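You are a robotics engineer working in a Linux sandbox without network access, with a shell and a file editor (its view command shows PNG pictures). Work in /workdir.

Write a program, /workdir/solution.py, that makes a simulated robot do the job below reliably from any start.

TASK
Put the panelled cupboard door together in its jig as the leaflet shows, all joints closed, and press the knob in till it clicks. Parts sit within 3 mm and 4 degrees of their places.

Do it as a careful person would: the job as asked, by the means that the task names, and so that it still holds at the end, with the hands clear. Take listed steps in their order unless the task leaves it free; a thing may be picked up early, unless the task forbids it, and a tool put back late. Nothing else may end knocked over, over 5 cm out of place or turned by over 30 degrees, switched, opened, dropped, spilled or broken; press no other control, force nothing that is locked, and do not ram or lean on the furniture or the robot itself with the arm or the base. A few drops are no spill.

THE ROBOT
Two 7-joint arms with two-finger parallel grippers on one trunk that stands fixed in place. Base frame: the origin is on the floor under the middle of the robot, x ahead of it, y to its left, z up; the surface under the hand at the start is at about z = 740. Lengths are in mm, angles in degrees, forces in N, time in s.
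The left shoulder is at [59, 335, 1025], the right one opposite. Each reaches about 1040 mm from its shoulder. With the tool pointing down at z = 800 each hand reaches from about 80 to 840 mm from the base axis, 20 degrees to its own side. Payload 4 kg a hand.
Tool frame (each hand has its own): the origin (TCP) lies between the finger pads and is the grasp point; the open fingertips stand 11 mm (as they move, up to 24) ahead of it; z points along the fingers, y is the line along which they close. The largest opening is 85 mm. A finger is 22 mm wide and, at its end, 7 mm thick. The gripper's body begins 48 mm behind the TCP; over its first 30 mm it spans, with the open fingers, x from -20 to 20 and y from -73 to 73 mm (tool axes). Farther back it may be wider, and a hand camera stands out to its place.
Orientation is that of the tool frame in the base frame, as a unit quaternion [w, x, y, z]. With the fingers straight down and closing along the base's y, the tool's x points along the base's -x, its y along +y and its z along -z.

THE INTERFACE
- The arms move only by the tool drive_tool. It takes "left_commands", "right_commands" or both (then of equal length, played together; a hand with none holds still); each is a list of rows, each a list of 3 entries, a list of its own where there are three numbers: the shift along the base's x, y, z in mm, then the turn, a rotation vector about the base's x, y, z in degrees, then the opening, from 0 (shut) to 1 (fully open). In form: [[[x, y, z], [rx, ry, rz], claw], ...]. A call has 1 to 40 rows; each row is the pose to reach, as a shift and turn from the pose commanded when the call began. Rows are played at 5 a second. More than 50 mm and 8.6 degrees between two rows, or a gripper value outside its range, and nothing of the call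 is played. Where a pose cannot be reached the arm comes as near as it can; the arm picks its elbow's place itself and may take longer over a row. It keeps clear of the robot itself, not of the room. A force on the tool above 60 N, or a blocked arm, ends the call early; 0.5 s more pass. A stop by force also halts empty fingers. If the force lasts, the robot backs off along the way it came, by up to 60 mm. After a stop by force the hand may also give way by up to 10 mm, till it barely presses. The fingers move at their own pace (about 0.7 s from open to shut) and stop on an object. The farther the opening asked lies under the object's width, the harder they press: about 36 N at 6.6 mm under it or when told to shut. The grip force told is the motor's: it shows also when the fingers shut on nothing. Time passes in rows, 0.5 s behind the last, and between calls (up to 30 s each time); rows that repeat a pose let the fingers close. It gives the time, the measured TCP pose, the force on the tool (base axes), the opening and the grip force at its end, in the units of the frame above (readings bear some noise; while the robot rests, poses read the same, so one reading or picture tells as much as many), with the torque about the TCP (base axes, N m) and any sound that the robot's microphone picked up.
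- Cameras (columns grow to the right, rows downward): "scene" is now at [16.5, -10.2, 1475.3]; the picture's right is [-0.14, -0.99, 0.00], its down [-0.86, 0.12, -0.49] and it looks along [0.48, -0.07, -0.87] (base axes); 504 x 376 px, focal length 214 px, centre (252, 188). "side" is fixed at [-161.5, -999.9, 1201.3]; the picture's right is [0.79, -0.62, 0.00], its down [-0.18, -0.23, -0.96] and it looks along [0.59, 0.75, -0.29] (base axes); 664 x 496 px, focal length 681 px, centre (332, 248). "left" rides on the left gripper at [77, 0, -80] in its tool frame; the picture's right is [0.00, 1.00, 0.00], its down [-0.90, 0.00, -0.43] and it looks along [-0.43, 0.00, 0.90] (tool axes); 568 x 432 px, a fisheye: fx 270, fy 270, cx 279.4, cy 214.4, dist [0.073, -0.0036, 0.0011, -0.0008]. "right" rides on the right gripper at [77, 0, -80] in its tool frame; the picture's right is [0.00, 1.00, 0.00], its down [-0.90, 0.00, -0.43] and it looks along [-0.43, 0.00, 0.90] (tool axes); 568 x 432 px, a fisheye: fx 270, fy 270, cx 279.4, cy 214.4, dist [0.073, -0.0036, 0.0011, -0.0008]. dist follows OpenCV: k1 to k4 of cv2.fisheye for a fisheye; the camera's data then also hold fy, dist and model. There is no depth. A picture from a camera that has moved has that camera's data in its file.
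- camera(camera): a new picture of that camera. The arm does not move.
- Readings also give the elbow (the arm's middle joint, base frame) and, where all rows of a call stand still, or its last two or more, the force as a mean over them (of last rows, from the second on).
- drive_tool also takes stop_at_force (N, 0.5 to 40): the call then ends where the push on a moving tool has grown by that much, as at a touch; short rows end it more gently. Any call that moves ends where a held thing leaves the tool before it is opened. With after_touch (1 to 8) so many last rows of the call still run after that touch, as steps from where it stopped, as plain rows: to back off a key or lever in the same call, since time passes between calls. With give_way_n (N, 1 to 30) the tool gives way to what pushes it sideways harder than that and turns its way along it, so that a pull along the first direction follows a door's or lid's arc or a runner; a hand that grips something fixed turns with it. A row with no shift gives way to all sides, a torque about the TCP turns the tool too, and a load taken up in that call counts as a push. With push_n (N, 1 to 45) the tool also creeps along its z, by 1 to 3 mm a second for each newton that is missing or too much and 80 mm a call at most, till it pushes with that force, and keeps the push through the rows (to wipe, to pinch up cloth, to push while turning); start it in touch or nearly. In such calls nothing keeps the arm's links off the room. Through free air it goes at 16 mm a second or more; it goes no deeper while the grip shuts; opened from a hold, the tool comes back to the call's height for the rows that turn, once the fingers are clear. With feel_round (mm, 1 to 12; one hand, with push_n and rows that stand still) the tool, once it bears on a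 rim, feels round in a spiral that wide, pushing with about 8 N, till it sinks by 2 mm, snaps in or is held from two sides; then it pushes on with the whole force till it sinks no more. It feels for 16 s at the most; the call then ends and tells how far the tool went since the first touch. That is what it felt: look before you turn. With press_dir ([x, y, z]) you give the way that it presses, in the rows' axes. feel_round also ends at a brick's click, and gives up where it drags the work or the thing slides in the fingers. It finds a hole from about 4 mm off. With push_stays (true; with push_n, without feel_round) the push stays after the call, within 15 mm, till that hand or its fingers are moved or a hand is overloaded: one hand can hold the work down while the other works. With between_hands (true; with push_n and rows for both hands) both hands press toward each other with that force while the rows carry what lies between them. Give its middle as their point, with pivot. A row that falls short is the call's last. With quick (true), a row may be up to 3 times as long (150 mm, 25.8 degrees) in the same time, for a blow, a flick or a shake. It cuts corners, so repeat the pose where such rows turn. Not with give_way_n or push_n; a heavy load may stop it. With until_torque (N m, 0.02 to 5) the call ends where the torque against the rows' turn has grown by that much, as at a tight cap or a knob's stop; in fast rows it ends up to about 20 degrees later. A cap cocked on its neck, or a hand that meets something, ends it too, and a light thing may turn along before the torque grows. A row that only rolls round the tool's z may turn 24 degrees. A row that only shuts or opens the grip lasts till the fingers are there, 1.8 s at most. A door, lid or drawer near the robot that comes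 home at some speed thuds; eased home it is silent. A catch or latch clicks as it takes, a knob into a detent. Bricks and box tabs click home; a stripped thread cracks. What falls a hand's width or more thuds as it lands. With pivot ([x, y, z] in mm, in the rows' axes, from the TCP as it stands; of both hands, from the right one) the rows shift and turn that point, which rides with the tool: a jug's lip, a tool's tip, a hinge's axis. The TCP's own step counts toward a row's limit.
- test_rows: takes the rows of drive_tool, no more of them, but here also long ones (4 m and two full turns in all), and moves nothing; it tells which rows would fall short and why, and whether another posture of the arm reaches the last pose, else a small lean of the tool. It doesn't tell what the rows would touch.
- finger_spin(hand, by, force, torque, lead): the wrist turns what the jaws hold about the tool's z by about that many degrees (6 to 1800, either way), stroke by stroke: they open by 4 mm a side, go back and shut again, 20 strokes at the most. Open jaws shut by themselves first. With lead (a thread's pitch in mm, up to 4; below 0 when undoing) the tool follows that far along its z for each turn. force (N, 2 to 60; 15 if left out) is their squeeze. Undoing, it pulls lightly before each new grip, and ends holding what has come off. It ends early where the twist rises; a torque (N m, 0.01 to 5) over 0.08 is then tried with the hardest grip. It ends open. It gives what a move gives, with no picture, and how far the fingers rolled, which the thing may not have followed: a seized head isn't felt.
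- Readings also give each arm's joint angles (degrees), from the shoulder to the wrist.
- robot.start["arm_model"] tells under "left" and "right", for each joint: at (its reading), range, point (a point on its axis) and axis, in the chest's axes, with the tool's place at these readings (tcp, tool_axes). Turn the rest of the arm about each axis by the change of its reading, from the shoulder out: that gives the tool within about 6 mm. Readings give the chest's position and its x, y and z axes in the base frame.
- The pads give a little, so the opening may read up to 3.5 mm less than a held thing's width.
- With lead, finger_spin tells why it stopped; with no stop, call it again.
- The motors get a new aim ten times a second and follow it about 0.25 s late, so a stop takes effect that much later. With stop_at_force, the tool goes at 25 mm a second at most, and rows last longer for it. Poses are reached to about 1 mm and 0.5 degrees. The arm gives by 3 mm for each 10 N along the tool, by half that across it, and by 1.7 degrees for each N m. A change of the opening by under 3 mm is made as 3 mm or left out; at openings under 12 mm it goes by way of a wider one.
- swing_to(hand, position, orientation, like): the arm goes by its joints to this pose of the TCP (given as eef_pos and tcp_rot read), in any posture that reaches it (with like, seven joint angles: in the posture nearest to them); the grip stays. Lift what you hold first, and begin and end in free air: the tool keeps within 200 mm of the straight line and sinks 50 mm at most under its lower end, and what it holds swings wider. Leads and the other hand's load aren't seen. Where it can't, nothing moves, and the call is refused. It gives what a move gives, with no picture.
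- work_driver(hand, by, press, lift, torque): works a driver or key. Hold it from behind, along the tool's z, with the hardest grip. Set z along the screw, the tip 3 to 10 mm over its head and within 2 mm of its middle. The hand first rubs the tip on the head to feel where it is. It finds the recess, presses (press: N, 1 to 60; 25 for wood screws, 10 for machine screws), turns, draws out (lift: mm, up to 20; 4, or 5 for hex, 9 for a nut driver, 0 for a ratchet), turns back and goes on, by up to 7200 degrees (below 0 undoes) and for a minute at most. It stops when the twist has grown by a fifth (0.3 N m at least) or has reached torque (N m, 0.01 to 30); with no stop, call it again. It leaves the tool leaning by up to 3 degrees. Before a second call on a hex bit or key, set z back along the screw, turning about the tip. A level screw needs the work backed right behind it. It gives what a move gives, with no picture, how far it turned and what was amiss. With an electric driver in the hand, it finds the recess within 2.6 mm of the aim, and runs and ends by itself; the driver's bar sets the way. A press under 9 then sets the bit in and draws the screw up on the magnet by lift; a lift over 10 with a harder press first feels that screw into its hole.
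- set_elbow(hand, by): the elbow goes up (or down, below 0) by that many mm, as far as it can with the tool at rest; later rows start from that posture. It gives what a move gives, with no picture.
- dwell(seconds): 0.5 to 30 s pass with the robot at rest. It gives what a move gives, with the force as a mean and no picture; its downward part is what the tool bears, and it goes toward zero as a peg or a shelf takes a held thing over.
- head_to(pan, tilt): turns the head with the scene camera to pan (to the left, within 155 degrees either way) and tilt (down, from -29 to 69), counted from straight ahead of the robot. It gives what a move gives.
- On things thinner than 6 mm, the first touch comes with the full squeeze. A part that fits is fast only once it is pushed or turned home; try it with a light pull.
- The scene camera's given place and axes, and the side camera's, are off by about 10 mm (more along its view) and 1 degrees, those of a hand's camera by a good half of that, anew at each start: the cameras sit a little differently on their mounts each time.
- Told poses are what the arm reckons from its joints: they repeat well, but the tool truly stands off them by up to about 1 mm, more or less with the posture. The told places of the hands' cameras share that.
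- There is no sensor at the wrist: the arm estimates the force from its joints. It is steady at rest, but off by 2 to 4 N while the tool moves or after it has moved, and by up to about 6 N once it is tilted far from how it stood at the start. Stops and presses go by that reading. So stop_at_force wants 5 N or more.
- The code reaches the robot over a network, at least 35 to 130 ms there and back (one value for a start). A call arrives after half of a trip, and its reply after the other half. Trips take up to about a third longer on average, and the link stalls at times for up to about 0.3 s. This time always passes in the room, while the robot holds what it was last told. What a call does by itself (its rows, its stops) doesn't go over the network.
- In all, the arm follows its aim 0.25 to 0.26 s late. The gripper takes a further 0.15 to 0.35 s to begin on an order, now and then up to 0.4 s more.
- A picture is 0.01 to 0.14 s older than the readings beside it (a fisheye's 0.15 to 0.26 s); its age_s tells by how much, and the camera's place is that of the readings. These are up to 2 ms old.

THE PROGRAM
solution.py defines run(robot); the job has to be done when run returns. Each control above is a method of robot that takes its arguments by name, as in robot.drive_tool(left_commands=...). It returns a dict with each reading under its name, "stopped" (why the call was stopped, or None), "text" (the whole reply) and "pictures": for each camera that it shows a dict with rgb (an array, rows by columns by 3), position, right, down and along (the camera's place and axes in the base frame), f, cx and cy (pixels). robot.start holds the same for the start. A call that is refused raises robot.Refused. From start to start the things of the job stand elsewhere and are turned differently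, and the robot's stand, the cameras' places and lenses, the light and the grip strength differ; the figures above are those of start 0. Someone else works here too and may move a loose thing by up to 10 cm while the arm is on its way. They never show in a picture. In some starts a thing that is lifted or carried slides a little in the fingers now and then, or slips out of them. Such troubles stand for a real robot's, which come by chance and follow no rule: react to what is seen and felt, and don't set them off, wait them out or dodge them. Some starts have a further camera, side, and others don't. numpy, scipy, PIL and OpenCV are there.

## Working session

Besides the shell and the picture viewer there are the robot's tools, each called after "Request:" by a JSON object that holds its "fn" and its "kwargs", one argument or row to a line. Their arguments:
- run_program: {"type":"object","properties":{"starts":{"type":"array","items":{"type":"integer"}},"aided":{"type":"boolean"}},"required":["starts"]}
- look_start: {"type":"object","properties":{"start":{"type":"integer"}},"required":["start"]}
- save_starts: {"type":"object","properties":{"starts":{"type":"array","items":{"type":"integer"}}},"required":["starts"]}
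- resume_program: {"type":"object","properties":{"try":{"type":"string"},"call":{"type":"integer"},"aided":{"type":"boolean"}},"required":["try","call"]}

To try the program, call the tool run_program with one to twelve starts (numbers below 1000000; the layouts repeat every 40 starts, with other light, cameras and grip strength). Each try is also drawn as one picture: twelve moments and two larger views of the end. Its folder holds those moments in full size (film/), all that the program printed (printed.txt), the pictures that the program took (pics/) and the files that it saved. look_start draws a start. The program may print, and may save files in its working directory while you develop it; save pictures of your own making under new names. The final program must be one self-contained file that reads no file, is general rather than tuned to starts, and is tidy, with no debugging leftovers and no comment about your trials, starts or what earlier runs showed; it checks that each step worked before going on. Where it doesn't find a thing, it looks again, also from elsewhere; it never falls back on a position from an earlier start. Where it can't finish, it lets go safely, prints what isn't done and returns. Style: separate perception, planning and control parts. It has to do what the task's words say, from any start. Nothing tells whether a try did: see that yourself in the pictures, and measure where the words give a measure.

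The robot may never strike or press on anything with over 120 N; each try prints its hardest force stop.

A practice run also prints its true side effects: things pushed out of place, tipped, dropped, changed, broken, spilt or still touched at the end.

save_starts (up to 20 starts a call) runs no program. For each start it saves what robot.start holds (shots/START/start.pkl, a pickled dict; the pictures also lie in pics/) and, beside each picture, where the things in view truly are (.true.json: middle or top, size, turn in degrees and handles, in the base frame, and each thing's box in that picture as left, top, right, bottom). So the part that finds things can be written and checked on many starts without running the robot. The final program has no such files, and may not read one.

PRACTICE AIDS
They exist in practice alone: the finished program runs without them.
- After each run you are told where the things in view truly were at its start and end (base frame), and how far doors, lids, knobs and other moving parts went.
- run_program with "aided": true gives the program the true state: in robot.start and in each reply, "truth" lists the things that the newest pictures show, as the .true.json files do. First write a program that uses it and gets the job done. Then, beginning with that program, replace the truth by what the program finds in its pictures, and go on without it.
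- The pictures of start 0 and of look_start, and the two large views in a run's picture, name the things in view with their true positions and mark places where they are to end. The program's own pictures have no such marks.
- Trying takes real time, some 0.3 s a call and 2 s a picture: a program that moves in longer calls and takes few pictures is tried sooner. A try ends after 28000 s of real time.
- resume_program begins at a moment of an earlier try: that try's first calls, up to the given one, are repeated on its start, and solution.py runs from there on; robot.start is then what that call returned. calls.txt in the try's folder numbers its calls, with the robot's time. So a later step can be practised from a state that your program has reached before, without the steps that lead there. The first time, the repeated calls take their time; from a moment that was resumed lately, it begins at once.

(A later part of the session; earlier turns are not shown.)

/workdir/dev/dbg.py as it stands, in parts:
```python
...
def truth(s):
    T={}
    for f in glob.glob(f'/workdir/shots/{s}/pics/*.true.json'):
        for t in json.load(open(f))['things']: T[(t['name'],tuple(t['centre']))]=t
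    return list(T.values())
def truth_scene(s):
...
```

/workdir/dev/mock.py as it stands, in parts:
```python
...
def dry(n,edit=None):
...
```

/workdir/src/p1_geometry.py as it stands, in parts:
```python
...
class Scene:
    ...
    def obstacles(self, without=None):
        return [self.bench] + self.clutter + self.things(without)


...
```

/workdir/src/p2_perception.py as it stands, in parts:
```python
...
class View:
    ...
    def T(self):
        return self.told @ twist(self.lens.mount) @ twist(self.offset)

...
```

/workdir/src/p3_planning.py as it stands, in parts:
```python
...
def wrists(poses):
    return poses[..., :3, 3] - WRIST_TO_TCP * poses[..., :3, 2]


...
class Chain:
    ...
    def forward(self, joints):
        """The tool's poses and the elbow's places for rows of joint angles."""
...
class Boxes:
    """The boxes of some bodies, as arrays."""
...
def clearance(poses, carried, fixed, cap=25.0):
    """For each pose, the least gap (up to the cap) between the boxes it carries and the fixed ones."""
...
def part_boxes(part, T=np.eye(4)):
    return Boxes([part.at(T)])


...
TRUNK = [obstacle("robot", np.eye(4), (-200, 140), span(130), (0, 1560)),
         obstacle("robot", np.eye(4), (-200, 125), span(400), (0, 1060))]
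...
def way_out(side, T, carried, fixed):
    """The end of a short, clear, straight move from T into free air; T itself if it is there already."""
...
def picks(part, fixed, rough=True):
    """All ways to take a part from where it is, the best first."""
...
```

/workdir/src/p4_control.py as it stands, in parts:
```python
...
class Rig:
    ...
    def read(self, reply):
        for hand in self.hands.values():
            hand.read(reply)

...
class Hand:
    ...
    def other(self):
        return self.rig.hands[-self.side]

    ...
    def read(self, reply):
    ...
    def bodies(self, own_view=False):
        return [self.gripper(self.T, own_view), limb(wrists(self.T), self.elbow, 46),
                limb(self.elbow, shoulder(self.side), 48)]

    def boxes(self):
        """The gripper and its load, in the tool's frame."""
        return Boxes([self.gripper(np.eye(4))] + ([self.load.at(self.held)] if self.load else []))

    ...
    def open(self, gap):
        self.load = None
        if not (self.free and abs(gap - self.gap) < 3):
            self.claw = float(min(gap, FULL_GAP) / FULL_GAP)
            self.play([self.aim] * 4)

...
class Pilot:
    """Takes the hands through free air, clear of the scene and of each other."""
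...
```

```bash
cd /workdir && cat src/p2_perception.py
```

```text
# =============================================================================
# Perception
# =============================================================================

class Lens:
    """What is learnt about one hand camera: how it sits on its mount, and its colour cast."""

    def __init__(self):
        self.mount = np.zeros(6)
        self.gains = np.ones(3, np.float32)


class View:
    """One picture of a hand camera, with the hands that stood in it."""

    def __init__(self, picture, lens, hands):
        self.lens, self.hands = lens, hands
        self.raw = np.asarray(picture["rgb"])
        self.told = frame(picture["right"], picture["along"], picture["position"])
        self.focal = np.array([picture["f"], picture.get("fy", picture["f"])], float)
        self.centre = np.array([picture["cx"], picture["cy"]], float)
        self.dist = np.array(picture["dist"], float)
        self.offset = np.zeros(6)

    @property
    def T(self):
        return self.told @ twist(self.lens.mount) @ twist(self.offset)

    def colours(self, blur=0.6):
        return cv2.GaussianBlur(self.raw.astype(np.float32) * self.lens.gains, (0, 0), blur)

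    def pixels(self, local):
        """Where points, given in the camera's frame, show in the fisheye picture."""
        radius = np.hypot(local[..., 0], local[..., 1]) + 1e-9
        angle = np.arctan2(radius, local[..., 2])
        bent = angle * np.polyval(np.r_[self.dist[::-1], 1], np.minimum(angle, 1.4) ** 2)
        return self.centre + self.focal * local[..., :2] * (bent / radius)[..., None]

    def project(self, points):
        return self.pixels(apply(inv(self.T), points))

    def covers(self, pixels, border=5):
        height, width = self.raw.shape[:2]
        inside = (pixels > border).all(-1) & (pixels < (width - border, height - border)).all(-1)
        return inside & (np.linalg.norm((pixels - self.centre) / self.focal, axis=-1) < 1.12)

    def sees(self, points, bodies=(), own=None):
        """Which points are in the picture with neither a hand nor one of the bodies before them."""
        seen = self.covers(self.project(points))
        for body in list(self.hands) + list(bodies):
            margin = 2.5 if body.kind == "hand" else 0.0 if body is own else 0.4
            seen[seen] = ~hidden(points[seen], self.T[:3, 3], body, margin)
        return seen


def hidden(points, eye, body, margin):
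    """Which points lie behind the body as seen from the eye."""
    to_body = inv(body.T)
    points, eye = apply(to_body, points), apply(to_body, eye)
    rays = points - eye
    nearest = eye + rays * np.clip(-(rays @ eye) / (rays * rays).sum(1), 0, 1)[:, None]
    open_rays = np.flatnonzero(np.linalg.norm(nearest, axis=1) < body.shape.radius + 2 * margin)
    result = np.zeros(len(points), bool)
    for solid in body.shape.solids:
        if not len(open_rays):
            break
        behind = solid.hides(points[open_rays], eye, margin)
        result[open_rays[behind]] = True
        open_rays = open_rays[~behind]
    return result


def lookup(image, pixels):
    """The image's values at pixel places of any array shape."""
    flat = pixels.reshape(-1, 2).astype(np.float32)
    padded = np.pad(flat, ((0, -len(flat) % 1024), (0, 0))).reshape(-1, 1024, 2)
    values = cv2.remap(image, padded, None, cv2.INTER_LINEAR, borderMode=cv2.BORDER_REPLICATE)
    return values.reshape((-1,) + image.shape[2:])[:len(flat)].reshape(pixels.shape[:-1] + image.shape[2:])


def warmth(rgb):
    """0 on the grey bench, 1 on any wood."""
    return np.clip(((rgb[..., 0] - rgb[..., 2]) / (rgb.sum(-1) + 24) - 0.04) / 0.11, 0, 1)


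def redness(rgb):
    """Hue of a warm colour: about 0.2 for yellow, 0.5 for oak and ash, 0.8 for walnut."""
    return (rgb[..., 0] - rgb[..., 1]) / np.maximum(rgb[..., 0] - rgb[..., 2], 6)


# ---- Fitting the models' edges to pictures ----------------------------------

class Free:
    """Bodies that a fit may move as one, with their spread along and about a frame's axes."""

    def __init__(self, bodies, spread, axes=None):
        self.bodies = [bodies] if isinstance(bodies, Body) else list(bodies)
        self.axes = shift(self.bodies[0].position) if axes is None else axes
        self.spread = np.array(spread, float)
        self.starts = [body.T for body in self.bodies]
        self.value = np.zeros(6)
        self.match = self.count = 0
        self.error = self.spread

    def set(self, value):
        self.value = value
        motion = self.axes @ twist(value) @ inv(self.axes)
        for body, start in zip(self.bodies, self.starts):
            body.T = motion @ start


def on_bench(place, yaw):
    """The spread of a thing that can only slide and turn on the bench."""
    return place, place, 0.01, 0.003, 0.003, yaw


class Edges:
    """The visible edge points of one body in one view, and how the picture changes across them."""

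    STEP = 0.5

    def __init__(self, view, colours, body, scene, reach):
        shape, to_camera = body.shape, inv(view.T)
        sight = unit(apply(inv(body.T), view.T[:3, 3]) - shape.points)
        facing = np.sort([(shape.left * sight).sum(1), (shape.right * sight).sum(1)], axis=0)
        outline = facing[0] < 0
        pick = np.flatnonzero((facing[1] > 0) & (outline | shape.creases & (facing[0] > 0.12)))
        outward = unit(shape.left + shape.right)
        probes = apply(body.T, shape.points[pick] + 0.15 * outward[pick])
        pick = pick[view.sees(probes, [b for b in scene if b is not body] + [body], body)]
        self.points, self.outline = apply(body.T, shape.points[pick]), outline[pick]
        self.local = apply(to_camera, self.points)
        self.rotation = to_camera[:3, :3]
        self.pixels = view.pixels(self.local)
        slope = np.stack([view.pixels(self.local + 0.1 * axis) - self.pixels for axis in np.eye(3)], -1) / 0.1
        turned_axes = (self.rotation @ body.T[:3, :3]).T
        tangents = np.einsum("nij,nj->ni", slope, shape.tangents[pick] @ turned_axes)
        self.weight = np.clip(np.linalg.norm(tangents, axis=1) / 1.2, 0.05, 1)
        tangents = unit(tangents)
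        normals = tangents[:, ::-1] * (1, -1)
        outside = np.einsum("nij,nj->ni", slope, outward[pick] @ turned_axes)
        self.normals = normals * np.where((normals * outside).sum(1) < 0, -1, 1)[:, None]
        self.gradient = np.einsum("ni,nij->nj", self.normals, slope)
        self.offsets = np.arange(-reach, reach + 0.01, self.STEP)
        self.strength = np.zeros((0, len(self.offsets)))
        if len(pick):
            self.measure(colours, tangents)

    def measure(self, colours, tangents):
        offsets = np.r_[self.offsets[0] - self.STEP, self.offsets, self.offsets[-1] + self.STEP]
        places = (self.pixels[:, None, None] + offsets[None, :, None, None] * self.normals[:, None, None]
                  + np.arange(-2, 3)[None, None, :, None] * tangents[:, None, None])
        rgb = lookup(colours, places).mean(2)
        grey, tint, warm = rgb.mean(-1), rgb[..., 0] - rgb[..., 2], warmth(rgb)
        change = np.hypot(grey[:, 2:] - grey[:, :-2], tint[:, 2:] - tint[:, :-2])
        self.strength = change / (ndimage.uniform_filter1d(grey, 9, axis=1)[:, 1:-1] + 25)
        self.leaves_wood = (warm[:, :-2] - warm[:, 2:]) * self.outline[:, None]

    def by_body(self, free):
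        """Pixels that each point moves along its normal for each of the body's six freedoms."""
        gradient = self.gradient @ self.rotation @ free.axes[:3, :3]
        arm = apply(inv(free.axes), self.points) - free.value[:3]
        return np.hstack([gradient, np.radians(np.cross(arm, gradient))])

    def by_camera(self):
        return -np.hstack([self.gradient, np.radians(np.cross(self.local, self.gradient))])

    def evidence(self):
        """How much each place along each normal looks like the edge that is sought."""
        return np.minimum(self.strength / 0.10, 1) + np.clip(self.leaves_wood / 0.25, -0.7, 1)

    def peaks(self):
        """Sub-pixel places and strengths of the edges along each normal."""
        before, here, after = self.strength[:, :-2], self.strength[:, 1:-1], self.strength[:, 2:]
        is_peak = (here > before) & (here >= after) & (here > 0.022) & (self.leaves_wood[:, 1:-1] > -0.12)
        places = self.offsets[1:-1] + self.STEP * 0.5 * (before - after) / np.minimum(before - 2 * here + after, -1e-9)
        return np.where(is_peak, places, 99.0), np.where(is_peak, np.minimum(here / 0.08, 1.5), 0.0)


def best_move(edge_sets, slopes, spread, reach):
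    """Search widely for the motion that lays the most edge points on edges of the pictures."""
    evidence = np.concatenate([e.evidence() * e.weight[:, None] for e in edge_sets]).astype(np.float32)
    slopes = np.concatenate(slopes)
    if len(slopes) < 8:
        return np.zeros(6)
    thin = slice(None, None, len(slopes) // 500 + 1)
    evidence, slopes = evidence[thin], slopes[thin]
    rows, random = np.arange(len(slopes)), np.random.default_rng(0)
    best = np.zeros((1, 6))
    for scale, blur in ((1.0, 2.0), (0.4, 1.4), (0.16, 0.9), (0.06, 0.5)):
        soft = np.pad(ndimage.gaussian_filter1d(evidence, blur / Edges.STEP, axis=1), ((0, 0), (1, 1)))
        tried = np.repeat(best, 2400 // len(best), axis=0)
        tried = np.concatenate([best, tried + random.normal(size=tried.shape) * spread * scale])
        columns = np.clip(np.rint((tried @ slopes.T + reach) / Edges.STEP) + 1, 0, soft.shape[1] - 1)
        score = soft[rows, columns.astype(int)].mean(1) * (1 - 0.008 * ((tried / spread) ** 2).sum(1))
        best = tried[np.argsort(-score)[:24]]
    return best[0]


def search(views, free, scene, reach=16, scale=1.0):
    """Bring a body from a rough pose near enough for a fit."""
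    sets = [Edges(view, view.colours(), body, scene, reach) for view in views for body in free.bodies]
    sets = [e for e in sets if len(e.points)]
    if sets:
        free.set(free.value + best_move(sets, [e.by_body(free) for e in sets], free.spread * scale, reach))


def search_camera(view, bodies, scene, spread, reach=16):
    """Move a view's camera so that the bodies lie on their edges."""
    sets = [e for e in (Edges(view, view.colours(), body, scene, reach) for body in bodies) if len(e.points)]
    if sets:
        view.offset = view.offset + best_move(sets, [e.by_camera() for e in sets], np.array(spread), reach)


ARM_SPREAD = np.array([0.5, 0.5, 0.5, 0.12, 0.12, 0.12])
MOUNT_SPREAD = np.array([6.0, 6.0, 9.0, 1.0, 1.0, 1.0])


def fit(views, frees, scene, lenses=(), windows=(2.5, 1.5, 1.0)):
    """Adjust bodies, camera places and perhaps camera mounts till models and pictures agree.

    Each free body learns the share of its edge points that found an edge, their number, and
    the likely error of its pose.
    """
    spreads = np.concatenate([f.spread for f in frees] + [ARM_SPREAD] * len(views) + [MOUNT_SPREAD] * len(lenses))
    colours = [view.colours() for view in views]
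    for window in windows:
        slopes, places, strengths, weights, owners, scales = [], [], [], [], [], []
        for v, view in enumerate(views):
            for f, free in enumerate(frees):
                for body in free.bodies:
                    edges = Edges(view, colours[v], body, scene, np.ceil(2 * window + 1))
                    if not len(edges.points):
                        continue
                    slope = np.zeros((len(edges.points), len(spreads) // 6, 6))
                    slope[:, f], slope[:, len(frees) + v] = edges.by_body(free), edges.by_camera()
                    if view.lens in lenses:
                        slope[:, len(frees) + len(views) + lenses.index(view.lens)] = edges.by_camera()
                    place, strength = edges.peaks()
                    slopes.append(slope.reshape(len(slope), -1))
                    places.append(place)
                    strengths.append(strength)
                    weights.append(edges.weight * np.where(edges.outline, 1.0, 0.5))
                    owners.append(np.full(len(slope), f))
                    scales.append(np.linalg.norm(edges.gradient, axis=1))
        if not slopes:
            return
        slopes, places, strengths, weights, owners, scales = map(
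            np.concatenate, (slopes, places, strengths, weights, owners, scales))
        values = np.concatenate([f.value for f in frees] + [v.offset for v in views] + [c.mount for c in lenses])
        change, rows = np.zeros(len(values)), np.arange(len(slopes))
        for width in window * np.array([1.0, 0.8, 0.6, 0.5, 0.4]):
            misses = places - (slopes @ change)[:, None]
            chosen = (strengths / (1 + (misses / width) ** 2) ** 2).argmax(1)
            miss = misses[rows, chosen]
            trust = weights * np.minimum(strengths[rows, chosen], 1) / (1 + (miss / width) ** 2) ** 2 / 0.6 ** 2
            stiffness = slopes.T @ (slopes * trust[:, None]) + np.diag(spreads ** -2)
            change += np.linalg.solve(stiffness, slopes.T @ (trust * miss) - (values + change) / spreads ** 2)
        values = (values + change).reshape(-1, 6)
        errors = np.sqrt(np.diag(np.linalg.inv(stiffness))).reshape(-1, 6)
        for f, free in enumerate(frees):
            free.set(values[f])
            mine = owners == f
            free.count, free.error = int(mine.sum()), errors[f]
            free.match = float((weights * (np.abs(miss) < np.maximum(0.9, 0.6 * scales)))[mine].sum()
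                               / (weights[mine].sum() + 1e-9))
        for view, value in zip(views, values[len(frees):]):
            view.offset = value
        for lens, value in zip(lenses, values[len(frees) + len(views):]):
            lens.mount = value


def refit(views, free, others, scene, scale=1.0):
    """Fit a body from where it is thought to be, then after a wide search, which has to prove clearly better."""
    fit(views, [free] + others, scene)
    match, value = free.match, free.value
    if match < 0.9:
        search(views, free, scene, 24, scale)
        fit(views, [free] + others, scene)
        if free.match < match + 0.07:
            free.set(value)
            fit(views, [free] + others, scene, windows=(1.5, 1.0))


# ---- Finding things on the bench ---------------------------------------------

CELL = 2.0
MAP_X, MAP_Y = np.arange(230, 1010, CELL), np.arange(-680, 640, CELL)


def level_points(height):
    xs, ys = np.meshgrid(MAP_X, MAP_Y, indexing="ij")
    return np.stack([xs, ys, np.full(xs.shape, float(height))], -1)


def level_colours(view, height, bodies=()):
    """The picture laid on a level plane, and where it shows that plane."""
    points = level_points(height)
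    coarse = points[::4, ::4]
    seen = view.sees(coarse.reshape(-1, 3), bodies).reshape(coarse.shape[:2])
    seen = ndimage.binary_erosion(seen, border_value=1).repeat(4, 0).repeat(4, 1)[:len(MAP_X), :len(MAP_Y)]
    steep = np.linalg.norm(points[..., :2] - view.T[:2, 3], axis=-1) < 1.9 * (view.T[2, 3] - height)
    return lookup(view.colours(0.8), view.project(points)), seen & steep


def balance(lens, views):
    """Set a camera's gains so that the bench, which fills most of its pictures, comes out grey."""
    samples = []
    for view in views:
        rgb, seen = level_colours(view, BENCH)
        samples.append(rgb[seen & (np.abs(MAP_Y) < 330) & (np.abs(MAP_X - 600) < 220)[:, None]])
    samples = np.concatenate(samples)
    cast = np.median(samples / (samples.mean(1, keepdims=True) + 1), axis=0)
    lens.gains = (lens.gains * cast.mean() / cast).astype(np.float32)


class Slice:
    """What all views agree on at one height: wood shows only where it truly fills that level."""

    def __init__(self, views, height, bodies=()):
        layers = [level_colours(view, height, bodies) for view in views]
        rgb, seen = (np.array(part) for part in zip(*layers))
        self.seen = seen.any(0)
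        warm = np.where(seen, warmth(rgb), 2.0)
        self.warm = np.where(self.seen, warm.min(0), 0).astype(np.float32)
        self.rgb = (rgb * seen[..., None]).sum(0) / np.maximum(seen.sum(0), 1)[..., None]
        hue = redness(self.rgb)
        self.oak = (self.warm * np.clip((0.20 - np.abs(hue - 0.46)) / 0.05, 0, 1)).astype(np.float32)
        self.walnut = (self.warm * np.clip((hue - 0.58) / 0.05, 0, 1)).astype(np.float32)


def stencil(rectangles, rim, yaw):
    """A kernel that scores 1 where the rectangles (xs, ys) are filled and their rim is empty."""
    size = int((max(np.hypot(np.abs(xs).max(), np.abs(ys).max()) for xs, ys in rectangles) + rim) / CELL) + 2
    grid = np.stack(np.meshgrid(*[np.arange(-size, size + 1) * CELL] * 2, indexing="ij"), -1)
    local = grid @ turn(Z, yaw)[:2, :2]
    outside = np.min([np.maximum(np.abs(local[..., 0] - np.mean(xs)) - np.ptp(xs) / 2,
                                 np.abs(local[..., 1] - np.mean(ys)) - np.ptp(ys) / 2) for xs, ys in rectangles], 0)
    inner = np.clip(-outside / CELL, 0, 1)
    outer = np.clip(outside / CELL - 0.5, 0, 1) * (outside < rim)
    return (inner / inner.sum() - outer / outer.sum()).astype(np.float32)


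def best_matches(image, rectangles, yaws, count=1, rim=12.0, apart=25.0, least=0.4):
    """The places on a map that fit an outline best, as (score, pose on the floor)."""
    scores = np.array([cv2.filter2D(image, -1, stencil(rectangles, rim, yaw), borderType=cv2.BORDER_CONSTANT)
                       for yaw in yaws])
    best, found, places = scores.max(0), [], level_points(0)
    while len(found) < count and best.max() > least:
        cell = np.unravel_index(best.argmax(), best.shape)
        T = shift(places[cell]) @ turn(Z, yaws[scores[(slice(None), *cell)].argmax()])
        found.append((float(best[cell]), T))
        best[footprint(T, rectangles, apart)] = 0
    return found


def footprint(T, rectangles, margin):
    """The map's cells within a margin of rectangles that lie at this pose."""
    local = apply(inv(T), level_points(T[2, 3]))
    return np.any([(np.abs(local[..., 0] - np.mean(xs)) < np.ptp(xs) / 2 + margin)
                   & (np.abs(local[..., 1] - np.mean(ys)) < np.ptp(ys) / 2 + margin) for xs, ys in rectangles], 0)


def outline(shape, first=0):
    return [((low[0], high[0]), (low[1], high[1])) for low, high in shape.boxes[first:]]


def find_jig(views):
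    """A rough pose of the jig from views whose cameras are not yet calibrated."""
    layers = [level_colours(view, BENCH + JIG_TOP - 4) for view in views]
    wood = sum(warmth(rgb) * seen for rgb, seen in layers) / np.maximum(sum(seen for _, seen in layers), 1)
    found = best_matches(wood.astype(np.float32), outline(SHAPES["jig"], 1), np.arange(-24, 25, 3.0), rim=20, least=0.3)
    return Body("jig", shift(Z * BENCH) @ found[0][1]) if found else None


def calibrate(views, jig, lenses):
    """Learn the cameras' mounts and the jig's pose from views of the jig from many sides."""
    free = Free(jig, on_bench(8, 2))
    for spread in ([6, 6, 8, 0.7, 0.7, 1.5], [2, 2, 3, 0.3, 0.3, 0.5]):
        for view in views:
            search_camera(view, [jig], [jig], spread)
        fit(views, [free], [jig], lenses, (2.5,))
        for view in views:
            view.offset = np.zeros(6)
    fit(views, [free], [jig], lenses)
    return free.match


FLAT = on_bench(3, 2.5)
RACKED = (1, 3, 0.1, 0.1, 1.2, 0.6)
ANYHOW = (4, 4, 4, 7, 7, 5)
SURE = 0.6


def nearest_views(views, body, things, count=6):
    """The views that show most of a body, and largest."""
    others = [thing for thing in things if thing is not body]
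    points = apply(body.T, body.shape.skin[::len(body.shape.skin) // 24 + 1])
    worth = [view.sees(points, others).mean() / np.linalg.norm(view.T[:3, 3] - body.position) for view in views]
    return [views[k] for k in np.argsort(worth)[::-1][:count] if worth[k] > 0]


def locate(views, body, things, spread, axes=None, reach=16):
    """Fit a body to the views from a rough pose; gives the share of its edges that were found."""
    views = nearest_views(views, body, things)
    free = Free(body, spread, axes)
    if reach:
        search(views, free, things, reach)
    fit(views, [free], things)
    return free.match if free.count > 20 else 0.0


def looseness(part):
    """How far a part may be from where it was last seen, by the way it rests."""
    if part.kind == "knob":
        return 2, 2, 0.3, 2, 2, 5
    if np.abs(part.T[2, :3]).max() < 0.999:
        return (2,) * 6
    return RACKED if part.kind == "panel" and abs(part.T[2, 2]) < 0.5 else FLAT


def likeliest(views, guesses, things):
    """Of several (body, spread, handicap) guesses, the body that fits best, if any does."""
    scored = [(locate(views, body, things, spread), handicap, body) for body, spread, handicap in guesses]
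    scored = [(match - handicap, body) for match, handicap, body in scored if match > SURE]
    return max(scored, key=lambda pair: pair[0])[1] if scored else None


def find_furniture(views, scene):
    """Find the shelf behind the jig and the rack beside it."""
    shelf = Body("shelf", scene.jig.T @ shift((210, 30, 0)))
    locate(views, shelf, [scene.jig], on_bench(10, 1))
    scene.furniture = [shelf]
    level = Slice(views, BENCH + RACK_TOP - 4)
    guesses = best_matches(level.oak, outline(SHAPES["rack"])[:1], np.arange(-20, 21, 5.0), count=3, least=0.3)
    for _, T in guesses:
        rack = Body("rack", shift(Z * BENCH) @ T)
        if locate(views, rack, scene.standing() + racked_panels(rack), on_bench(5, 2.5)) > SURE:
            scene.rack = rack
            return


def racked_panels(rack):
    return [Body("panel", rack.T @ frame(-Y, -X, (x, 0, RACK_FLOOR + PANEL_HEIGHT / 2))) for x in span(RACK_PITCH / 2)]


def bar_guesses(kind, T):
    """A bar whose outline is at T lies flat, or stands on its edge, or leans on something."""
    return [(Body(kind, shift(Z * (BENCH + THICKNESS / 2)) @ T), FLAT, 0.0),
            (Body(kind, shift(Z * (BENCH + WIDTH / 2)) @ T @ turn(X, 90)), FLAT, 0.05),
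            (Body(kind, shift(Z * (BENCH + THICKNESS / 2 + 6)) @ T), ANYHOW, 0.1)]


def find_bars(views, image, kind, count, things):
    """Up to so many stiles or rails on a map of wood; what is found is wiped off the map."""
    found, shape = [], outline(SHAPES[kind])
    for _, T in best_matches(image, shape, np.arange(0, 180, 3.0), count + 2, apart=8, least=0.45):
        if len(found) == count:
            break
        guesses = bar_guesses(kind, T)
        bar = guesses[0][0]
        if locate(views, bar, things + found, FLAT) < 0.82:
            bar = likeliest(views, guesses, things + found)
        if bar:
            found.append(bar)
            image[footprint(bar.T if abs(bar.T[2, 2]) > 0.7 else T, shape, 5)] = 0
    return found


KNOB_LYING = shift(Z * (BENCH + 14)) @ turn(Y, 14)


def knob_guesses(place):
    """A knob whose blot is at this place has its pin to some side, on the bench or on a ledge, or stands on its head."""
    centre = shift(np.r_[place[:2], 0])
    guesses = [(Body("knob", centre @ turn(Z, yaw) @ shift(-5 * X) @ KNOB_LYING @ turn(Y, -rise)), (3, 3, 1.5, 7, 7, 16), rise / 600)
               for yaw in range(0, 360, 45) for rise in (0, 28)]
    return guesses + [(Body("knob", centre @ shift(Z * (BENCH - HEAD_BACK)) @ turn(Y, -90)), (3, 3, 1, 3, 3, 1), 0.0)]


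def blots(mask, least, most=np.inf):
    """The map's cells of each connected patch whose area lies between the bounds."""
    labels, count = ndimage.label(ndimage.binary_opening(mask))
    patches = [labels == k + 1 for k in range(count)]
    return sorted((p for p in patches if least < p.sum() * CELL ** 2 < most), key=np.sum, reverse=True)


def knob_places(level, unexplained):
    patches = blots((level.warm > 0.35) & unexplained, 160, 1500)
    patches = [p for p in patches if level.walnut[p].mean() > 0.5 * level.warm[p].mean()]
    return [level_points(BENCH + 12)[patch].mean(0) for patch in patches]


def unexplained(scene, margin):
    """The part of the map, before the shelf's back, that no known thing covers."""
    free = np.broadcast_to((MAP_X < scene.jig.position[0] + 260)[:, None], (len(MAP_X), len(MAP_Y))).copy()
    for body in scene.things():
        for low, high in body.shape.boxes[body.kind == "jig":]:
            corners = apply(body.T, list(itertools.product(*zip(low, high))))
            if corners[:, 2].min() < BENCH + 30:
                free &= ~footprint(*floor_rectangle(corners), margin)
    return free


def floor_rectangle(points):
    """The smallest rectangle on the floor under the points, as a pose and an outline."""
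    centre, size, angle = cv2.minAreaRect(points[:, :2].astype(np.float32))
    return shift((*centre, 0)) @ turn(Z, angle), [(span(size[0] / 2), span(size[1] / 2))]


def find_clutter(level, scene):
    """Boxes round everything coloured on the bench that is not a known thing."""
    clutter = []
    for patch in blots((level.warm > 0.4) & unexplained(scene, 9), 300):
        T, [(xs, ys)] = floor_rectangle(level_points(0)[patch])
        solids = [block(span(xs[1] + 1), span(ys[1] + 1), (0, 24))]
        if min(xs[1], ys[1]) > 40:
            solids.append(block(span(xs[1] - 12), span(ys[1] - 12), (0, 48)))
        clutter.append(Body("clutter", shift(Z * BENCH) @ T, Shape(solids, has_edges=False)))
    return clutter


# ---- Telling the parts apart -------------------------------------------------

def edge_face(bar, side, across):
    """Points on one of a bar's two long edges: stations along it by the given places across it."""
    reach = bar.shape.boxes[0, 1, 0] - 8
    grid = np.broadcast_arrays(np.linspace(-reach, reach, 24)[:, None], side * (WIDTH / 2 + 0.1), np.array(across)[None])
    return apply(bar.T, np.stack(grid, -1))


def groove_sign(views, bar, side, things):
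    """Whether an edge is grooved (1) or plain (-1); 0 where no view shows it well enough."""
    across = np.arange(-8, 8.1, 0.5)
    points, votes = edge_face(bar, side, across), []
    for view in views:
        pixels = view.project(points)
        along, over = unit(np.gradient(pixels[:, 16], axis=0)), pixels[:, -1] - pixels[:, 0]
        tall = np.abs(over[:, 0] * along[:, 1] - over[:, 1] * along[:, 0])
        good = (tall > 12) & view.sees(points[:, ::8].reshape(-1, 3), things, bar).reshape(len(points), -1).all(1)
        if good.sum() >= 6:
            shade = np.log(lookup(view.colours(0.4), pixels[good]).mean((0, 2)) + 6)
            votes.append((tall[good].mean(), groove_depth(across, shade)))
    if not votes:
        return 0
    depth = max(votes)[1]
    return 1 if depth > 0.3 else -1 if depth < 0.12 else 0


def groove_depth(across, shade):
    """How much darker the middle of an edge gets than the line between its lips."""
    lips = [shade[np.abs(across - place) <= 1].mean() for place in (-6, 6)]
    return float((np.interp(across, (-6, 6), lips) - shade)[np.abs(across) <= 3.5].max())


def hole_sign(views, stile, things):
    """Whether the stile, if it lies so, shows its hole (1), plainly does not (-1), or that is unseen (0)."""
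    angles = np.radians(np.arange(0, 360, 45))
    circle = np.column_stack([np.cos(angles), np.sin(angles), 0 * angles])
    points = apply(stile.T, HOLE_PLACE + 0.2 * Z + np.concatenate([1.2 * circle, 7.5 * circle]))
    shades = []
    for view in views:
        sight = view.T[:3, 3] - points.mean(0)
        if unit(sight) @ stile.T[:3, 2] > 0.5 and np.linalg.norm(sight) < 400 and view.sees(points, things, stile).all():
            grey = lookup(view.colours(0.4), view.project(points)).mean(1)
            shades.append(grey[:8].mean() / np.median(grey[8:]))
    return 0 if not shades else 1 if np.median(shades) < 0.75 else -1
```

```bash
cd /workdir && grep -n "INSTALL\|TAKE\|no way\|TROUBLE\|LAY" /tmp/mock_2.txt | sed -n 1,40p | cut -c1-200; cat dev/dbg.py | head -50; cat /tmp/c.py
```

```text
1:[  0] INSTALL bottom stile 2.4
2:[  0] TAKE plain stile [677. 223. 750.] 1 cost 0.5 toolz [ 0.34 -0.03 -0.94] w 36 open 52 
36:[ 32] TAKE end rail [ 442. -427.  750.] -1 cost 4.1 toolz [-0.26 -0.25 -0.93] w 38 open 47 rough
46:[ 42] LAY end rail [503. -20. 750.] [0.5  0.87 0.  ]
47:[ 42]   no way right [ 435. -421.  807.] [512. -17. 803.] [-0.09  0.35 -0.93]
54:[ 53] INSTALL left rail 0.1
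55:[ 53] TAKE end rail [503. -20. 750.] -1 cost 0.0 toolz [ 0.35  0.61 -0.71] w 36 open 52 
79:[ 77] INSTALL middle rail 0.2
80:[ 77] TAKE middle rail [ 497. -324.  750.] -1 cost 0.2 toolz [ 0.41 -0.29 -0.87] w 36 open 52 
106:[106] INSTALL right rail 2.2
107:[106] TAKE end rail [ 450. -142.  750.] -1 cost 0.5 toolz [ 0.  0. -1.] w 36 open 52 
131:[130] INSTALL right panel 0.0
132:[130] TAKE panel [ 613.  -365.   808.5] -1 cost 0.0 toolz [ 0.  0. -1.] w 14 open 30 
134:[131]   no way right [ 547. -222.  845.] [ 613. -365.  931.] [ 0.  0. -1.]
135:[133]   no way right [ 547. -222.  845.] [ 613. -365.  931.] [ 0.  0. -1.]
136:[133]   no way right [ 547. -222.  845.] [ 400. -480. 1050.] [ 0.  0. -1.]
137:[133]   no way right [ 547. -222.  845.] [ 613. -365.  931.] [ 0.  0. -1.]
138:[133]   no way right [ 547. -222.  845.] [ 613. -365.  931.] [ 0.  0. -1.]
139:[133]   no way right [ 547. -222.  845.] [ 400. -480. 1050.] [ 0.  0. -1.]
140:[133]   no way right [ 547. -222.  845.] [ 613. -365.  931.] [ 0.  0. -1.]
141:[133]   no way right [ 547. -222.  845.] [ 613. -365.  931.] [ 0.  0. -1.]
142:[133]   no way right [ 547. -222.  845.] [ 400. -480. 1050.] [ 0.  0. -1.]
143:[133]   no way right [ 547. -222.  845.] [ 613. -365.  931.] [ 0.  0. -1.]
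144:[133]   no way right [ 547. -222.  845.] [ 613. -365.  931.] [ 0.  0. -1.]
145:[133]   no way right [ 547. -222.  845.] [ 400. -480. 1050.] [ 0.  0. -1.]
146:[133] TROUBLE no hand gets to the panel 
147:[133] INSTALL right panel 0.0
148:[133] TAKE panel [ 613.  -365.   808.5] -1 cost 0.0 toolz [ 0.  0. -1.] w 14 open 30 
149:[133]   no way right [ 547. -222.  845.] [ 613. -365.  931.] [ 0.  0. -1.]
150:[133]   no way right [ 547. -222.  845.] [ 613. -365.  931.] [ 0.  0. -1.]
151:[133]   no way right [ 547. -222.  845.] [ 400. -480. 1050.] [ 0.  0. -1.]
152:[133]   no way right [ 547. -222.  845.] [ 613. -365.  931.] [ 0.  0. -1.]
153:[133]   no way right [ 547. -222.  845.] [ 613. -365.  931.] [ 0.  0. -1.]
154:[133]   no way right [ 547. -222.  845.] [ 400. -480. 1050.] [ 0.  0. -1.]
155:[133]   no way right [ 547. -222.  845.] [ 613. -365.  931.] [ 0.  0. -1.]
156:[133]   no way right [ 547. -222.  845.] [ 613. -365.  931.] [ 0.  0. -1.]
157:[133]   no way right [ 547. -222.  845.] [ 400. -480. 1050.] [ 0.  0. -1.]
158:[133]   no way right [ 547. -222.  845.] [ 613. -365.  931.] [ 0.  0. -1.]
159:[133]   no way right [ 547. -222.  845.] [ 613. -365.  931.] [ 0.  0. -1.]
160:[133]   no way right [ 547. -222.  845.] [ 400. -480. 1050.] [ 0.  0. -1.]
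import pickle,time,glob,os
for _f in sorted(glob.glob('/workdir/src/p[1-4]*.py')): exec(open(_f).read())
np.set_printoptions(precision=2,suppress=True,linewidth=170)
def qpose(rep,h):
    q=rep[h+'_tcp_rot']; return pose(Rotation.from_quat([q[1],q[2],q[3],q[0]]).as_matrix(),rep[h+'_eef_pos'])
def mkview(pic,rep,h,lenses):
    hands=[Body('hand',qpose(rep,k),hand_shape(min(85,round(rep[k+'_finger_gap'])),k==h)) for k in ('left','right')]
    return View(pic,lenses[h],hands)
def overlay(view,bodies,scene,sc=3,crop=True,pad=25,gain=1.4,rot=True):
    im=np.clip(view.raw*view.lens.gains*gain,0,255).astype(np.uint8)
    im=cv2.resize(im,None,fx=sc,fy=sc,interpolation=cv2.INTER_CUBIC); allp=[]
    for b in bodies:
        e=Edges(view,view.colours(),b,scene,3)
        if not len(e.points): continue
        pl,st=e.peaks(); m=np.abs(pl).min(1); allp.append(e.pixels)
        for p,mm in zip(e.pixels,m):
            cv2.circle(im,tuple(np.round(((p+0.5)*sc-0.5)*16).astype(int)),14,(0,255,0) if mm<0.9 else (255,0,255),-1,cv2.LINE_AA,4)
    if crop and allp:
        p=np.concatenate(allp); lo=np.maximum((p.min(0)-pad)*sc,0).astype(int); hi=((p.max(0)+pad)*sc).astype(int)
        im=im[lo[1]:hi[1],lo[0]:hi[0]]
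    return im[::-1,::-1] if rot else im
def sheet(f,ims,W=1600):
    rows=[];cur=[]
    for i in ims:
        if i.ndim==2: i=np.repeat((np.clip(i,0,1)*255).astype(np.uint8)[...,None],3,2)
        i=np.clip(i,0,255).astype(np.uint8)[:,:W]
        if sum(c.shape[1]+2 for c in cur)+i.shape[1]>W and cur: rows.append(cur);cur=[]
        cur.append(i)
    rows.append(cur); out=[]
    for r in rows:
        h=max(i.shape[0] for i in r); a=np.concatenate([np.pad(i,((0,h+2-i.shape[0]),(0,2),(0,0))) for i in r],1); out.append(a)
    w=max(a.shape[1] for a in out)
    cv2.imwrite(f,np.concatenate([np.pad(a,((0,0),(0,w-a.shape[1]),(0,0))) for a in out],0)[:,:,::-1])
def load_survey(s):
    start,out=pickle.load(open(f'/workdir/runs/008_start{s}/views.pkl','rb'))
    L={'left':Lens(),'right':Lens()}
    V=[(tag,h,mkview(pic,rep,h,L)) for tag,h,rep,pic,_ in out]
    return start,L,V
import json
def truth(s):
    T={}
    for f in glob.glob(f'/workdir/shots/{s}/pics/*.true.json'):
        for t in json.load(open(f))['things']: T[(t['name'],tuple(t['centre']))]=t
    return list(T.values())
def truth_scene(s):
    T=truth(s); sc=Scene()
    pan=sorted([t['centre'] for t in T if 'panel' in t['name']])
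    jx=round((pan[0][0]-13)/50)*50+18
    if len(pan)==1 and False: pass
    jy=pan[0][1]+275
exec(open('/workdir/dev/mock.py').read().split("if __name__")[0])
import io,contextlib
for n in eval(sys.argv[1]):
    with contextlib.redirect_stdout(io.StringIO()): J=dry(n)
    sc=J.scene; st=[s for s in STAGES if J.open_slots(s)]
    if not st: print(n,'ok'); continue
    slot=J.open_slots(st[0])[0]
    for p in sc.loose:
        if p.kind==slot.kind:
            o=picks(p,Boxes(sc.obstacles(p)))
            others=[b for b in sc.obstacles(p) if b is not sc.bench]
            sp=free_spots(p,sc.jig,Boxes(others))
            print(n,slot.name,p.position.round(),p.T[:3,0].round(2),'jig',sc.jig.position[:2],'picks',len(o),[round(x.cost,1) for x in o[:3]],'spots',len(sp),'lay',[round(best_laying(p,o[:30],s,Boxes(sc.obstacles(p)))[0],1) for w,s in sp[:6]])
```

```bash
cd /workdir && cat > /tmp/d.py <<'E'
exec(open('/workdir/dev/mock.py').read().split("if __name__")[0])
class Stop(Exception): pass
_o=Pilot.try_travel
cnt=[0]
def tt(me,h,g,*a,**k):
    if h.side==-1 and 'right rail' in me.scene.door and abs(g[2,3]-931)<3:
        globals().update(P=me,H=h,G=g); raise Stop
    return _o(me,h,g,*a,**k)
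Pilot.try_travel=tt
try: dry(2)
except Stop: pass
print(H.T,H.joints,H.gap)
fixed=Boxes(P.scene.obstacles()+H.other.bodies()+TRUNK)
print('room',clearance(H.T,H.boxes(),fixed,40))
for b in P.scene.obstacles()+H.other.bodies()+TRUNK: print(b.kind,b.position,clearance(H.T,H.boxes(),Boxes([b]),60))
o=way_out(-1,H.T,H.boxes(),fixed); print(o,clearance(o,H.boxes(),fixed,40))
tools,el=H.chain.forward(H.joints[None]); print(tools,el,wrists(tools))
E
python /tmp/d.py
```

```text
[[  -0.      0.      1.    547.38]
 [   0.      1.      0.   -222.  ]
 [  -1.      0.     -0.    845.4 ]
 [   0.      0.      0.      1.  ]] [ 50.89  85.16  18.84 138.84 131.76 105.98 -44.63] 30.000000000000004
room [3]
bench [  0.   0. 740.] [3]
clutter [ 573. -547.  740.] [60]
clutter [448.  30. 740.] [60]
jig [618. -90. 740.] [57]
rack [ 648. -365.  740.] [60]
shelf [828.6 -60.  740. ] [60]
plain stile [618.  -90.  769.4] [46]
end rail [618.   42.  842.4] [60]
middle rail [618.  -90.  842.4] [60]
end rail [ 618.  -222.   842.4] [36]
panel [ 613.  -365.   808.5] [60]
panel [ 683.  -365.   808.5] [60]
drilled stile [598. 146. 750.] [60]
knob [405.91 -47.94 753.54] [60]
hand [ 524.74 -118.53  812.87] [24]
hand [328.43 106.4  894.1 ] [60]
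hand [ 412.7   172.57 1192.12] [60]
robot [0. 0. 0.] [60]
robot [0. 0. 0.] [60]
[[  -0.      0.      1.    547.38]
 [   0.      1.      0.   -222.  ]
 [  -1.      0.     -0.    845.4 ]
 [   0.      0.      0.      1.  ]] [3]
[[[  -0.      0.      1.    547.62]
  [   0.      1.     -0.   -216.8 ]
  [  -1.      0.     -0.    841.66]
  [   0.      0.      0.      1.  ]]] [[ 329.02   -8.37 1058.4 ]] [[ 238.22 -216.77  841.68]]
```

```bash
cd /workdir && cat dev/ed.py; sed -n 50,80p dev/dbg.py; cat > /tmp/k.py <<'E'
exec(open('/workdir/dev/dbg.py').read())
for n in range(40):
    sc=truth_scene(n); k=[b for b in sc.loose if b.kind=='knob'][0]
    o=picks(k,Boxes(sc.obstacles(k)))
    near=sorted([(round(float(clearance(k.T,part_boxes(k),Boxes([b]),80)[0])),b.kind) for b in sc.obstacles(k) if b is not sc.bench])[:2]
    t=[t for t in truth(n) if 'knob' in t['name']][0]
    print(n,(k.position-sc.jig.position).round(),k.T[:3,0].round(2),len(o),[round(float(x.cost),1) for x in o[:1]],near,{a:b for a,b in t.items() if a in('size','turn','yaw','tilt')})
E
python /tmp/k.py
```

```text
def sub(f,a,b,n=1):
    f={'g':'p1_geometry','p':'p2_perception','n':'p3_planning','c':'p4_control','j':'p5_job'}[f]; f=f'/workdir/src/{f}.py'
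    s=open(f).read(); assert s.count(a)>=1,(f,a); open(f,'w').write(s.replace(a,b) if n==0 else s.replace(a,b,n))
def cut(f,a,b,new):
    f={'g':'p1_geometry','p':'p2_perception','n':'p3_planning','c':'p4_control','j':'p5_job'}[f]; f=f'/workdir/src/{f}.py'
    s=open(f).read(); i=s.index(a); j=s.index(b,i) if b else len(s); open(f,'w').write(s[:i]+new+s[j:])
    jy=pan[0][1]+275
    sc.jig=Body('jig',shift((jx,jy,740))); sc.rack=Body('rack',shift((jx+30,jy-275,740)))
    sc.furniture=[Body('shelf',shift((jx+210.6,jy+30,740)))]
    sc.clutter=[Body('clutter',shift((jx-45,jy-457,740)),Shape([block(span(182),span(87),(0,24)),block(span(169),span(74),(0,48))],has_edges=False)),obstacle('clutter',shift((jx-170,jy+120,740)),span(22),span(22),(0,24))]
    for x in (-5,65): sc.loose.append(Body('panel',frame(-Y,-X,(jx+x,jy-275,808.5))))
    for t in T:
        n=t['name']
        if 'stile' in n: sc.loose.append(Body('plain stile' if 'plain' in n else 'drilled stile',shift(t['centre'])@turn(Z,t['yaw'])))
        elif 'rail' in n: sc.loose.append(Body('middle rail' if 'double' in n else 'end rail',shift(t['centre'])@turn(Z,t['yaw']-90)))
        elif 'knob' in n:
            for dy in (30,60,0,90,-30,120,-60,150,-90,180,210,240):
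                R=turn(Z,t['yaw']+dy)@turn(Y,90-t['tilt']); k=Body('knob',shift(t['centre'])@R@shift((-10.5,0,0)))
                P=apply(k.T,np.concatenate([x.vertices for x in k.shape.solids]))
                if not any(x.holds(apply(inv(b.T),P)).sum()>3 for b in [sc.jig]+sc.clutter+sc.loose for x in b.shape.solids): break
            sc.loose.append(k)
    return sc
def unpack(c):
    def B(b):
        if b[0] in SHAPES: return Body(b[0],b[1].copy())
        return Body(b[0],b[1].copy(),Shape([block(*zip(*x)) for x in b[2]],has_edges=False))
    V=[]
    for d in c['views']:
        v=View.__new__(View); v.lens=Lens(); v.lens.mount,v.lens.gains=d['mount'],d['gains']; v.offset=np.zeros(6); v.hands=[B(b) for b in d['hands']]
        v.raw,v.told,v.focal,v.centre,v.dist=d['raw'],d['told'],d['focal'],d['centre'],d['dist']; V.append(v)
    part=B(c['part']); things=[B(b) for b in c['things']]; sc=Scene(); sc.jig=things[0]; sc.rack=things[1]; sc.furniture=[things[2]]
    sc.door=dict(zip(c['door'],things[3:])); sc.loose=things[3+len(c['door']):]+[part]
    return V,part,sc
0 [-248.  -85.   14.] [ 0.3  -0.92 -0.24] 79 [0.1] [(38, 'middle rail'), (78, 'end rail')] {'size': [29.0, 29.0, 42.0], 'yaw': -102.0, 'tilt': 76}
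1 [-57. 138.  14.] [ 0.48 -0.79  0.37] 0 [] [(-7, 'jig'), (27, 'drilled stile')] {'size': [29.0, 29.0, 42.0], 'yaw': -119.0, 'tilt': 112}
2 [-212.   42.   14.] [-0.85  0.47 -0.24] 79 [0.1] [(44, 'clutter'), (59, 'end rail')] {'size': [29.0, 29.0, 42.0], 'yaw': 121.0, 'tilt': 76}
3 [-196.   34.   14.] [-0.6  -0.76 -0.24] 79 [0.1] [(44, 'clutter'), (59, 'end rail')] {'size': [29.0, 29.0, 42.0], 'yaw': -158.0, 'tilt': 76}
4 [-183.  244.   14.] [-0.91 -0.35 -0.24] 57 [0.1] [(31, 'drilled stile'), (67, 'plain stile')] {'size': [29.0, 29.0, 42.0], 'yaw': 171.0, 'tilt': 76}
5 [-190.  162.   14.] [ 0.87 -0.43 -0.24] 0 [] [(2, 'clutter'), (62, 'drilled stile')] {'size': [29.0, 29.0, 42.0], 'yaw': -56.0, 'tilt': 76}
6 [-94. -22.  14.] [ 0.77 -0.58 -0.24] 69 [0.1] [(21, 'jig'), (38, 'middle rail')] {'size': [29.0, 29.0, 42.0], 'yaw': -67.0, 'tilt': 76}
7 [-65.  85.  14.] [-0.19  0.95 -0.24] 28 [2.6] [(3, 'jig'), (66, 'clutter')] {'size': [29.0, 29.0, 42.0], 'yaw': 71.0, 'tilt': 76}
8 [ -66. -125.   14.] [-0.74 -0.62 -0.24] 26 [1.8] [(1, 'jig'), (80, 'clutter')] {'size': [29.0, 29.0, 42.0], 'yaw': -170.0, 'tilt': 76}
9 [59. 28. 14.] [-0.02  0.97 -0.24] 8 [3.2] [(0, 'jig'), (80, 'clutter')] {'size': [29.0, 29.0, 42.0], 'yaw': 31.0, 'tilt': 76}
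10 [-116.   32.   14.] [-0.97  0.02 -0.24] 78 [0.1] [(51, 'clutter'), (57, 'jig')] {'size': [29.0, 29.0, 42.0], 'yaw': 149.0, 'tilt': 76}
11 [63.  3. 14.] [ 0.44 -0.86 -0.24] 10 [2.2] [(0, 'jig'), (80, 'clutter')] {'size': [29.0, 29.0, 42.0], 'yaw': -93.0, 'tilt': 76}
12 [153. -26.  14.] [-0.78  0.57 -0.24] 33 [0.3] [(48, 'shelf'), (80, 'clutter')] {'size': [29.0, 29.0, 42.0], 'yaw': 114.0, 'tilt': 76}
13 [-96. -44.  14.] [ 0.08 -0.97 -0.24] 64 [0.1] [(36, 'jig'), (68, 'end rail')] {'size': [29.0, 29.0, 42.0], 'yaw': -115.0, 'tilt': 76}
14 [ 77. -34.  14.] [-0.92 -0.3  -0.24] 20 [0.3] [(0, 'jig'), (80, 'clutter')] {'size': [29.0, 29.0, 42.0], 'yaw': 168.0, 'tilt': 76}
15 [-60.  66.  14.] [-0.27 -0.93 -0.24] 18 [1.8] [(-2, 'jig'), (44, 'end rail')] {'size': [29.0, 29.0, 42.0], 'yaw': -136.0, 'tilt': 76}
16 [-172.   23.   14.] [-0.97 -0.05 -0.24] 76 [0.1] [(60, 'clutter'), (80, 'clutter')] {'size': [29.0, 29.0, 42.0], 'yaw': 153.0, 'tilt': 76}
17 [139.  20.  14.] [ 0.67  0.7  -0.24] 19 [0.1] [(52, 'shelf'), (74, 'jig')] {'size': [29.0, 29.0, 42.0], 'yaw': 16.0, 'tilt': 76}
18 [-62.  76.  14.] [ 0.28 -0.93 -0.24] 4 [2.6] [(0, 'jig'), (68, 'clutter')] {'size': [29.0, 29.0, 42.0], 'yaw': -103.0, 'tilt': 76}
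19 [-206.   47.   14.] [ 0.89 -0.39 -0.24] 80 [0.1] [(37, 'clutter'), (76, 'end rail')] {'size': [29.0, 29.0, 42.0], 'yaw': -54.0, 'tilt': 76}
20 [-207.   56.   14.] [-0.86  0.46 -0.24] 78 [0.1] [(29, 'clutter'), (40, 'end rail')] {'size': [29.0, 29.0, 42.0], 'yaw': 122.0, 'tilt': 76}
21 [-137.  151.   14.] [-0.86  0.46 -0.24] 24 [3.0] [(-1, 'clutter'), (54, 'drilled stile')] {'size': [29.0, 29.0, 42.0], 'yaw': 122.0, 'tilt': 76}
22 [ 72. 136.  14.] [-0.44 -0.86 -0.24] 2 [2.5] [(9, 'jig'), (43, 'drilled stile')] {'size': [29.0, 29.0, 42.0], 'yaw': -147.0, 'tilt': 76}
23 [-228.  -49.   14.] [-0.93  0.27 -0.24] 83 [0.1] [(31, 'end rail'), (39, 'middle rail')] {'size': [29.0, 29.0, 42.0], 'yaw': 134.0, 'tilt': 76}
24 [-66. 155.  14.] [-0.88 -0.41 -0.24] 22 [1.8] [(2, 'jig'), (52, 'clutter')] {'size': [29.0, 29.0, 42.0], 'yaw': 175.0, 'tilt': 76}
25 [-116. -147.   14.] [ 0.02 -0.97 -0.24] 47 [0.1] [(56, 'jig'), (63, 'end rail')] {'size': [29.0, 29.0, 42.0], 'yaw': -119.0, 'tilt': 76}
26 [-228.   49.   14.] [-0.51  0.82 -0.24] 77 [0.1] [(41, 'clutter'), (51, 'end rail')] {'size': [29.0, 29.0, 42.0], 'yaw': 92.0, 'tilt': 76}
27 [ 56. -15.  14.] [-0.03  1.    0.07] 14 [4.0] [(-3, 'jig'), (80, 'clutter')] {'size': [29.0, 29.0, 42.0], 'yaw': 62.0, 'tilt': 94}
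28 [62. 38. 14.] [ 0.93  0.28 -0.24] 6 [1.8] [(0, 'jig'), (80, 'clutter')] {'size': [29.0, 29.0, 42.0], 'yaw': -13.0, 'tilt': 76}
29 [73. 64. 14.] [ 0.1   0.96 -0.24] 28 [1.9] [(12, 'jig'), (80, 'clutter')] {'size': [29.0, 29.0, 42.0], 'yaw': 54.0, 'tilt': 76}
30 [-221.  133.   14.] [-0.51  0.82 -0.24] 31 [3.0] [(9, 'clutter'), (63, 'drilled stile')] {'size': [29.0, 29.0, 42.0], 'yaw': 92.0, 'tilt': 76}
31 [149. -40.  14.] [ 0.81  0.53 -0.24] 16 [0.1] [(47, 'shelf'), (80, 'clutter')] {'size': [29.0, 29.0, 42.0], 'yaw': 3.0, 'tilt': 76}
32 [-159.  207.   14.] [-0.02 -0.97 -0.24] 65 [0.1] [(33, 'clutter'), (49, 'plain stile')] {'size': [29.0, 29.0, 42.0], 'yaw': -121.0, 'tilt': 76}
33 [ -93. -174.   14.] [-0.08 -0.97 -0.24] 65 [0.1] [(24, 'end rail'), (32, 'jig')] {'size': [29.0, 29.0, 42.0], 'yaw': -125.0, 'tilt': 76}
34 [-104.   72.   14.] [ 0.32  0.92 -0.24] 71 [0.1] [(35, 'clutter'), (43, 'jig')] {'size': [29.0, 29.0, 42.0], 'yaw': 41.0, 'tilt': 76}
35 [-119.  199.   14.] [-0.81  0.53 -0.24] 60 [0.1] [(17, 'drilled stile'), (49, 'clutter')] {'size': [29.0, 29.0, 42.0], 'yaw': 117.0, 'tilt': 76}
36 [-117.   82.   10.] [ 0. -0.  1.] 204 [2.7] [(18, 'clutter'), (55, 'jig')] {'size': [29.0, 29.0, 42.0], 'yaw': -38.0, 'tilt': 180}
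37 [ 69. 162.  14.] [ 0.57 -0.78 -0.24] 14 [3.2] [(4, 'jig'), (28, 'drilled stile')] {'size': [29.0, 29.0, 42.0], 'yaw': -84.0, 'tilt': 76}
38 [-190.   50.   14.] [ 0.38  0.89 -0.24] 68 [0.1] [(17, 'clutter'), (42, 'end rail')] {'size': [29.0, 29.0, 42.0], 'yaw': 37.0, 'tilt': 76}
39 [-130.   29.   14.] [-0.44  0.86 -0.24] 75 [0.1] [(39, 'clutter'), (46, 'end rail')] {'size': [29.0, 29.0, 42.0], 'yaw': 87.0, 'tilt': 76}
```

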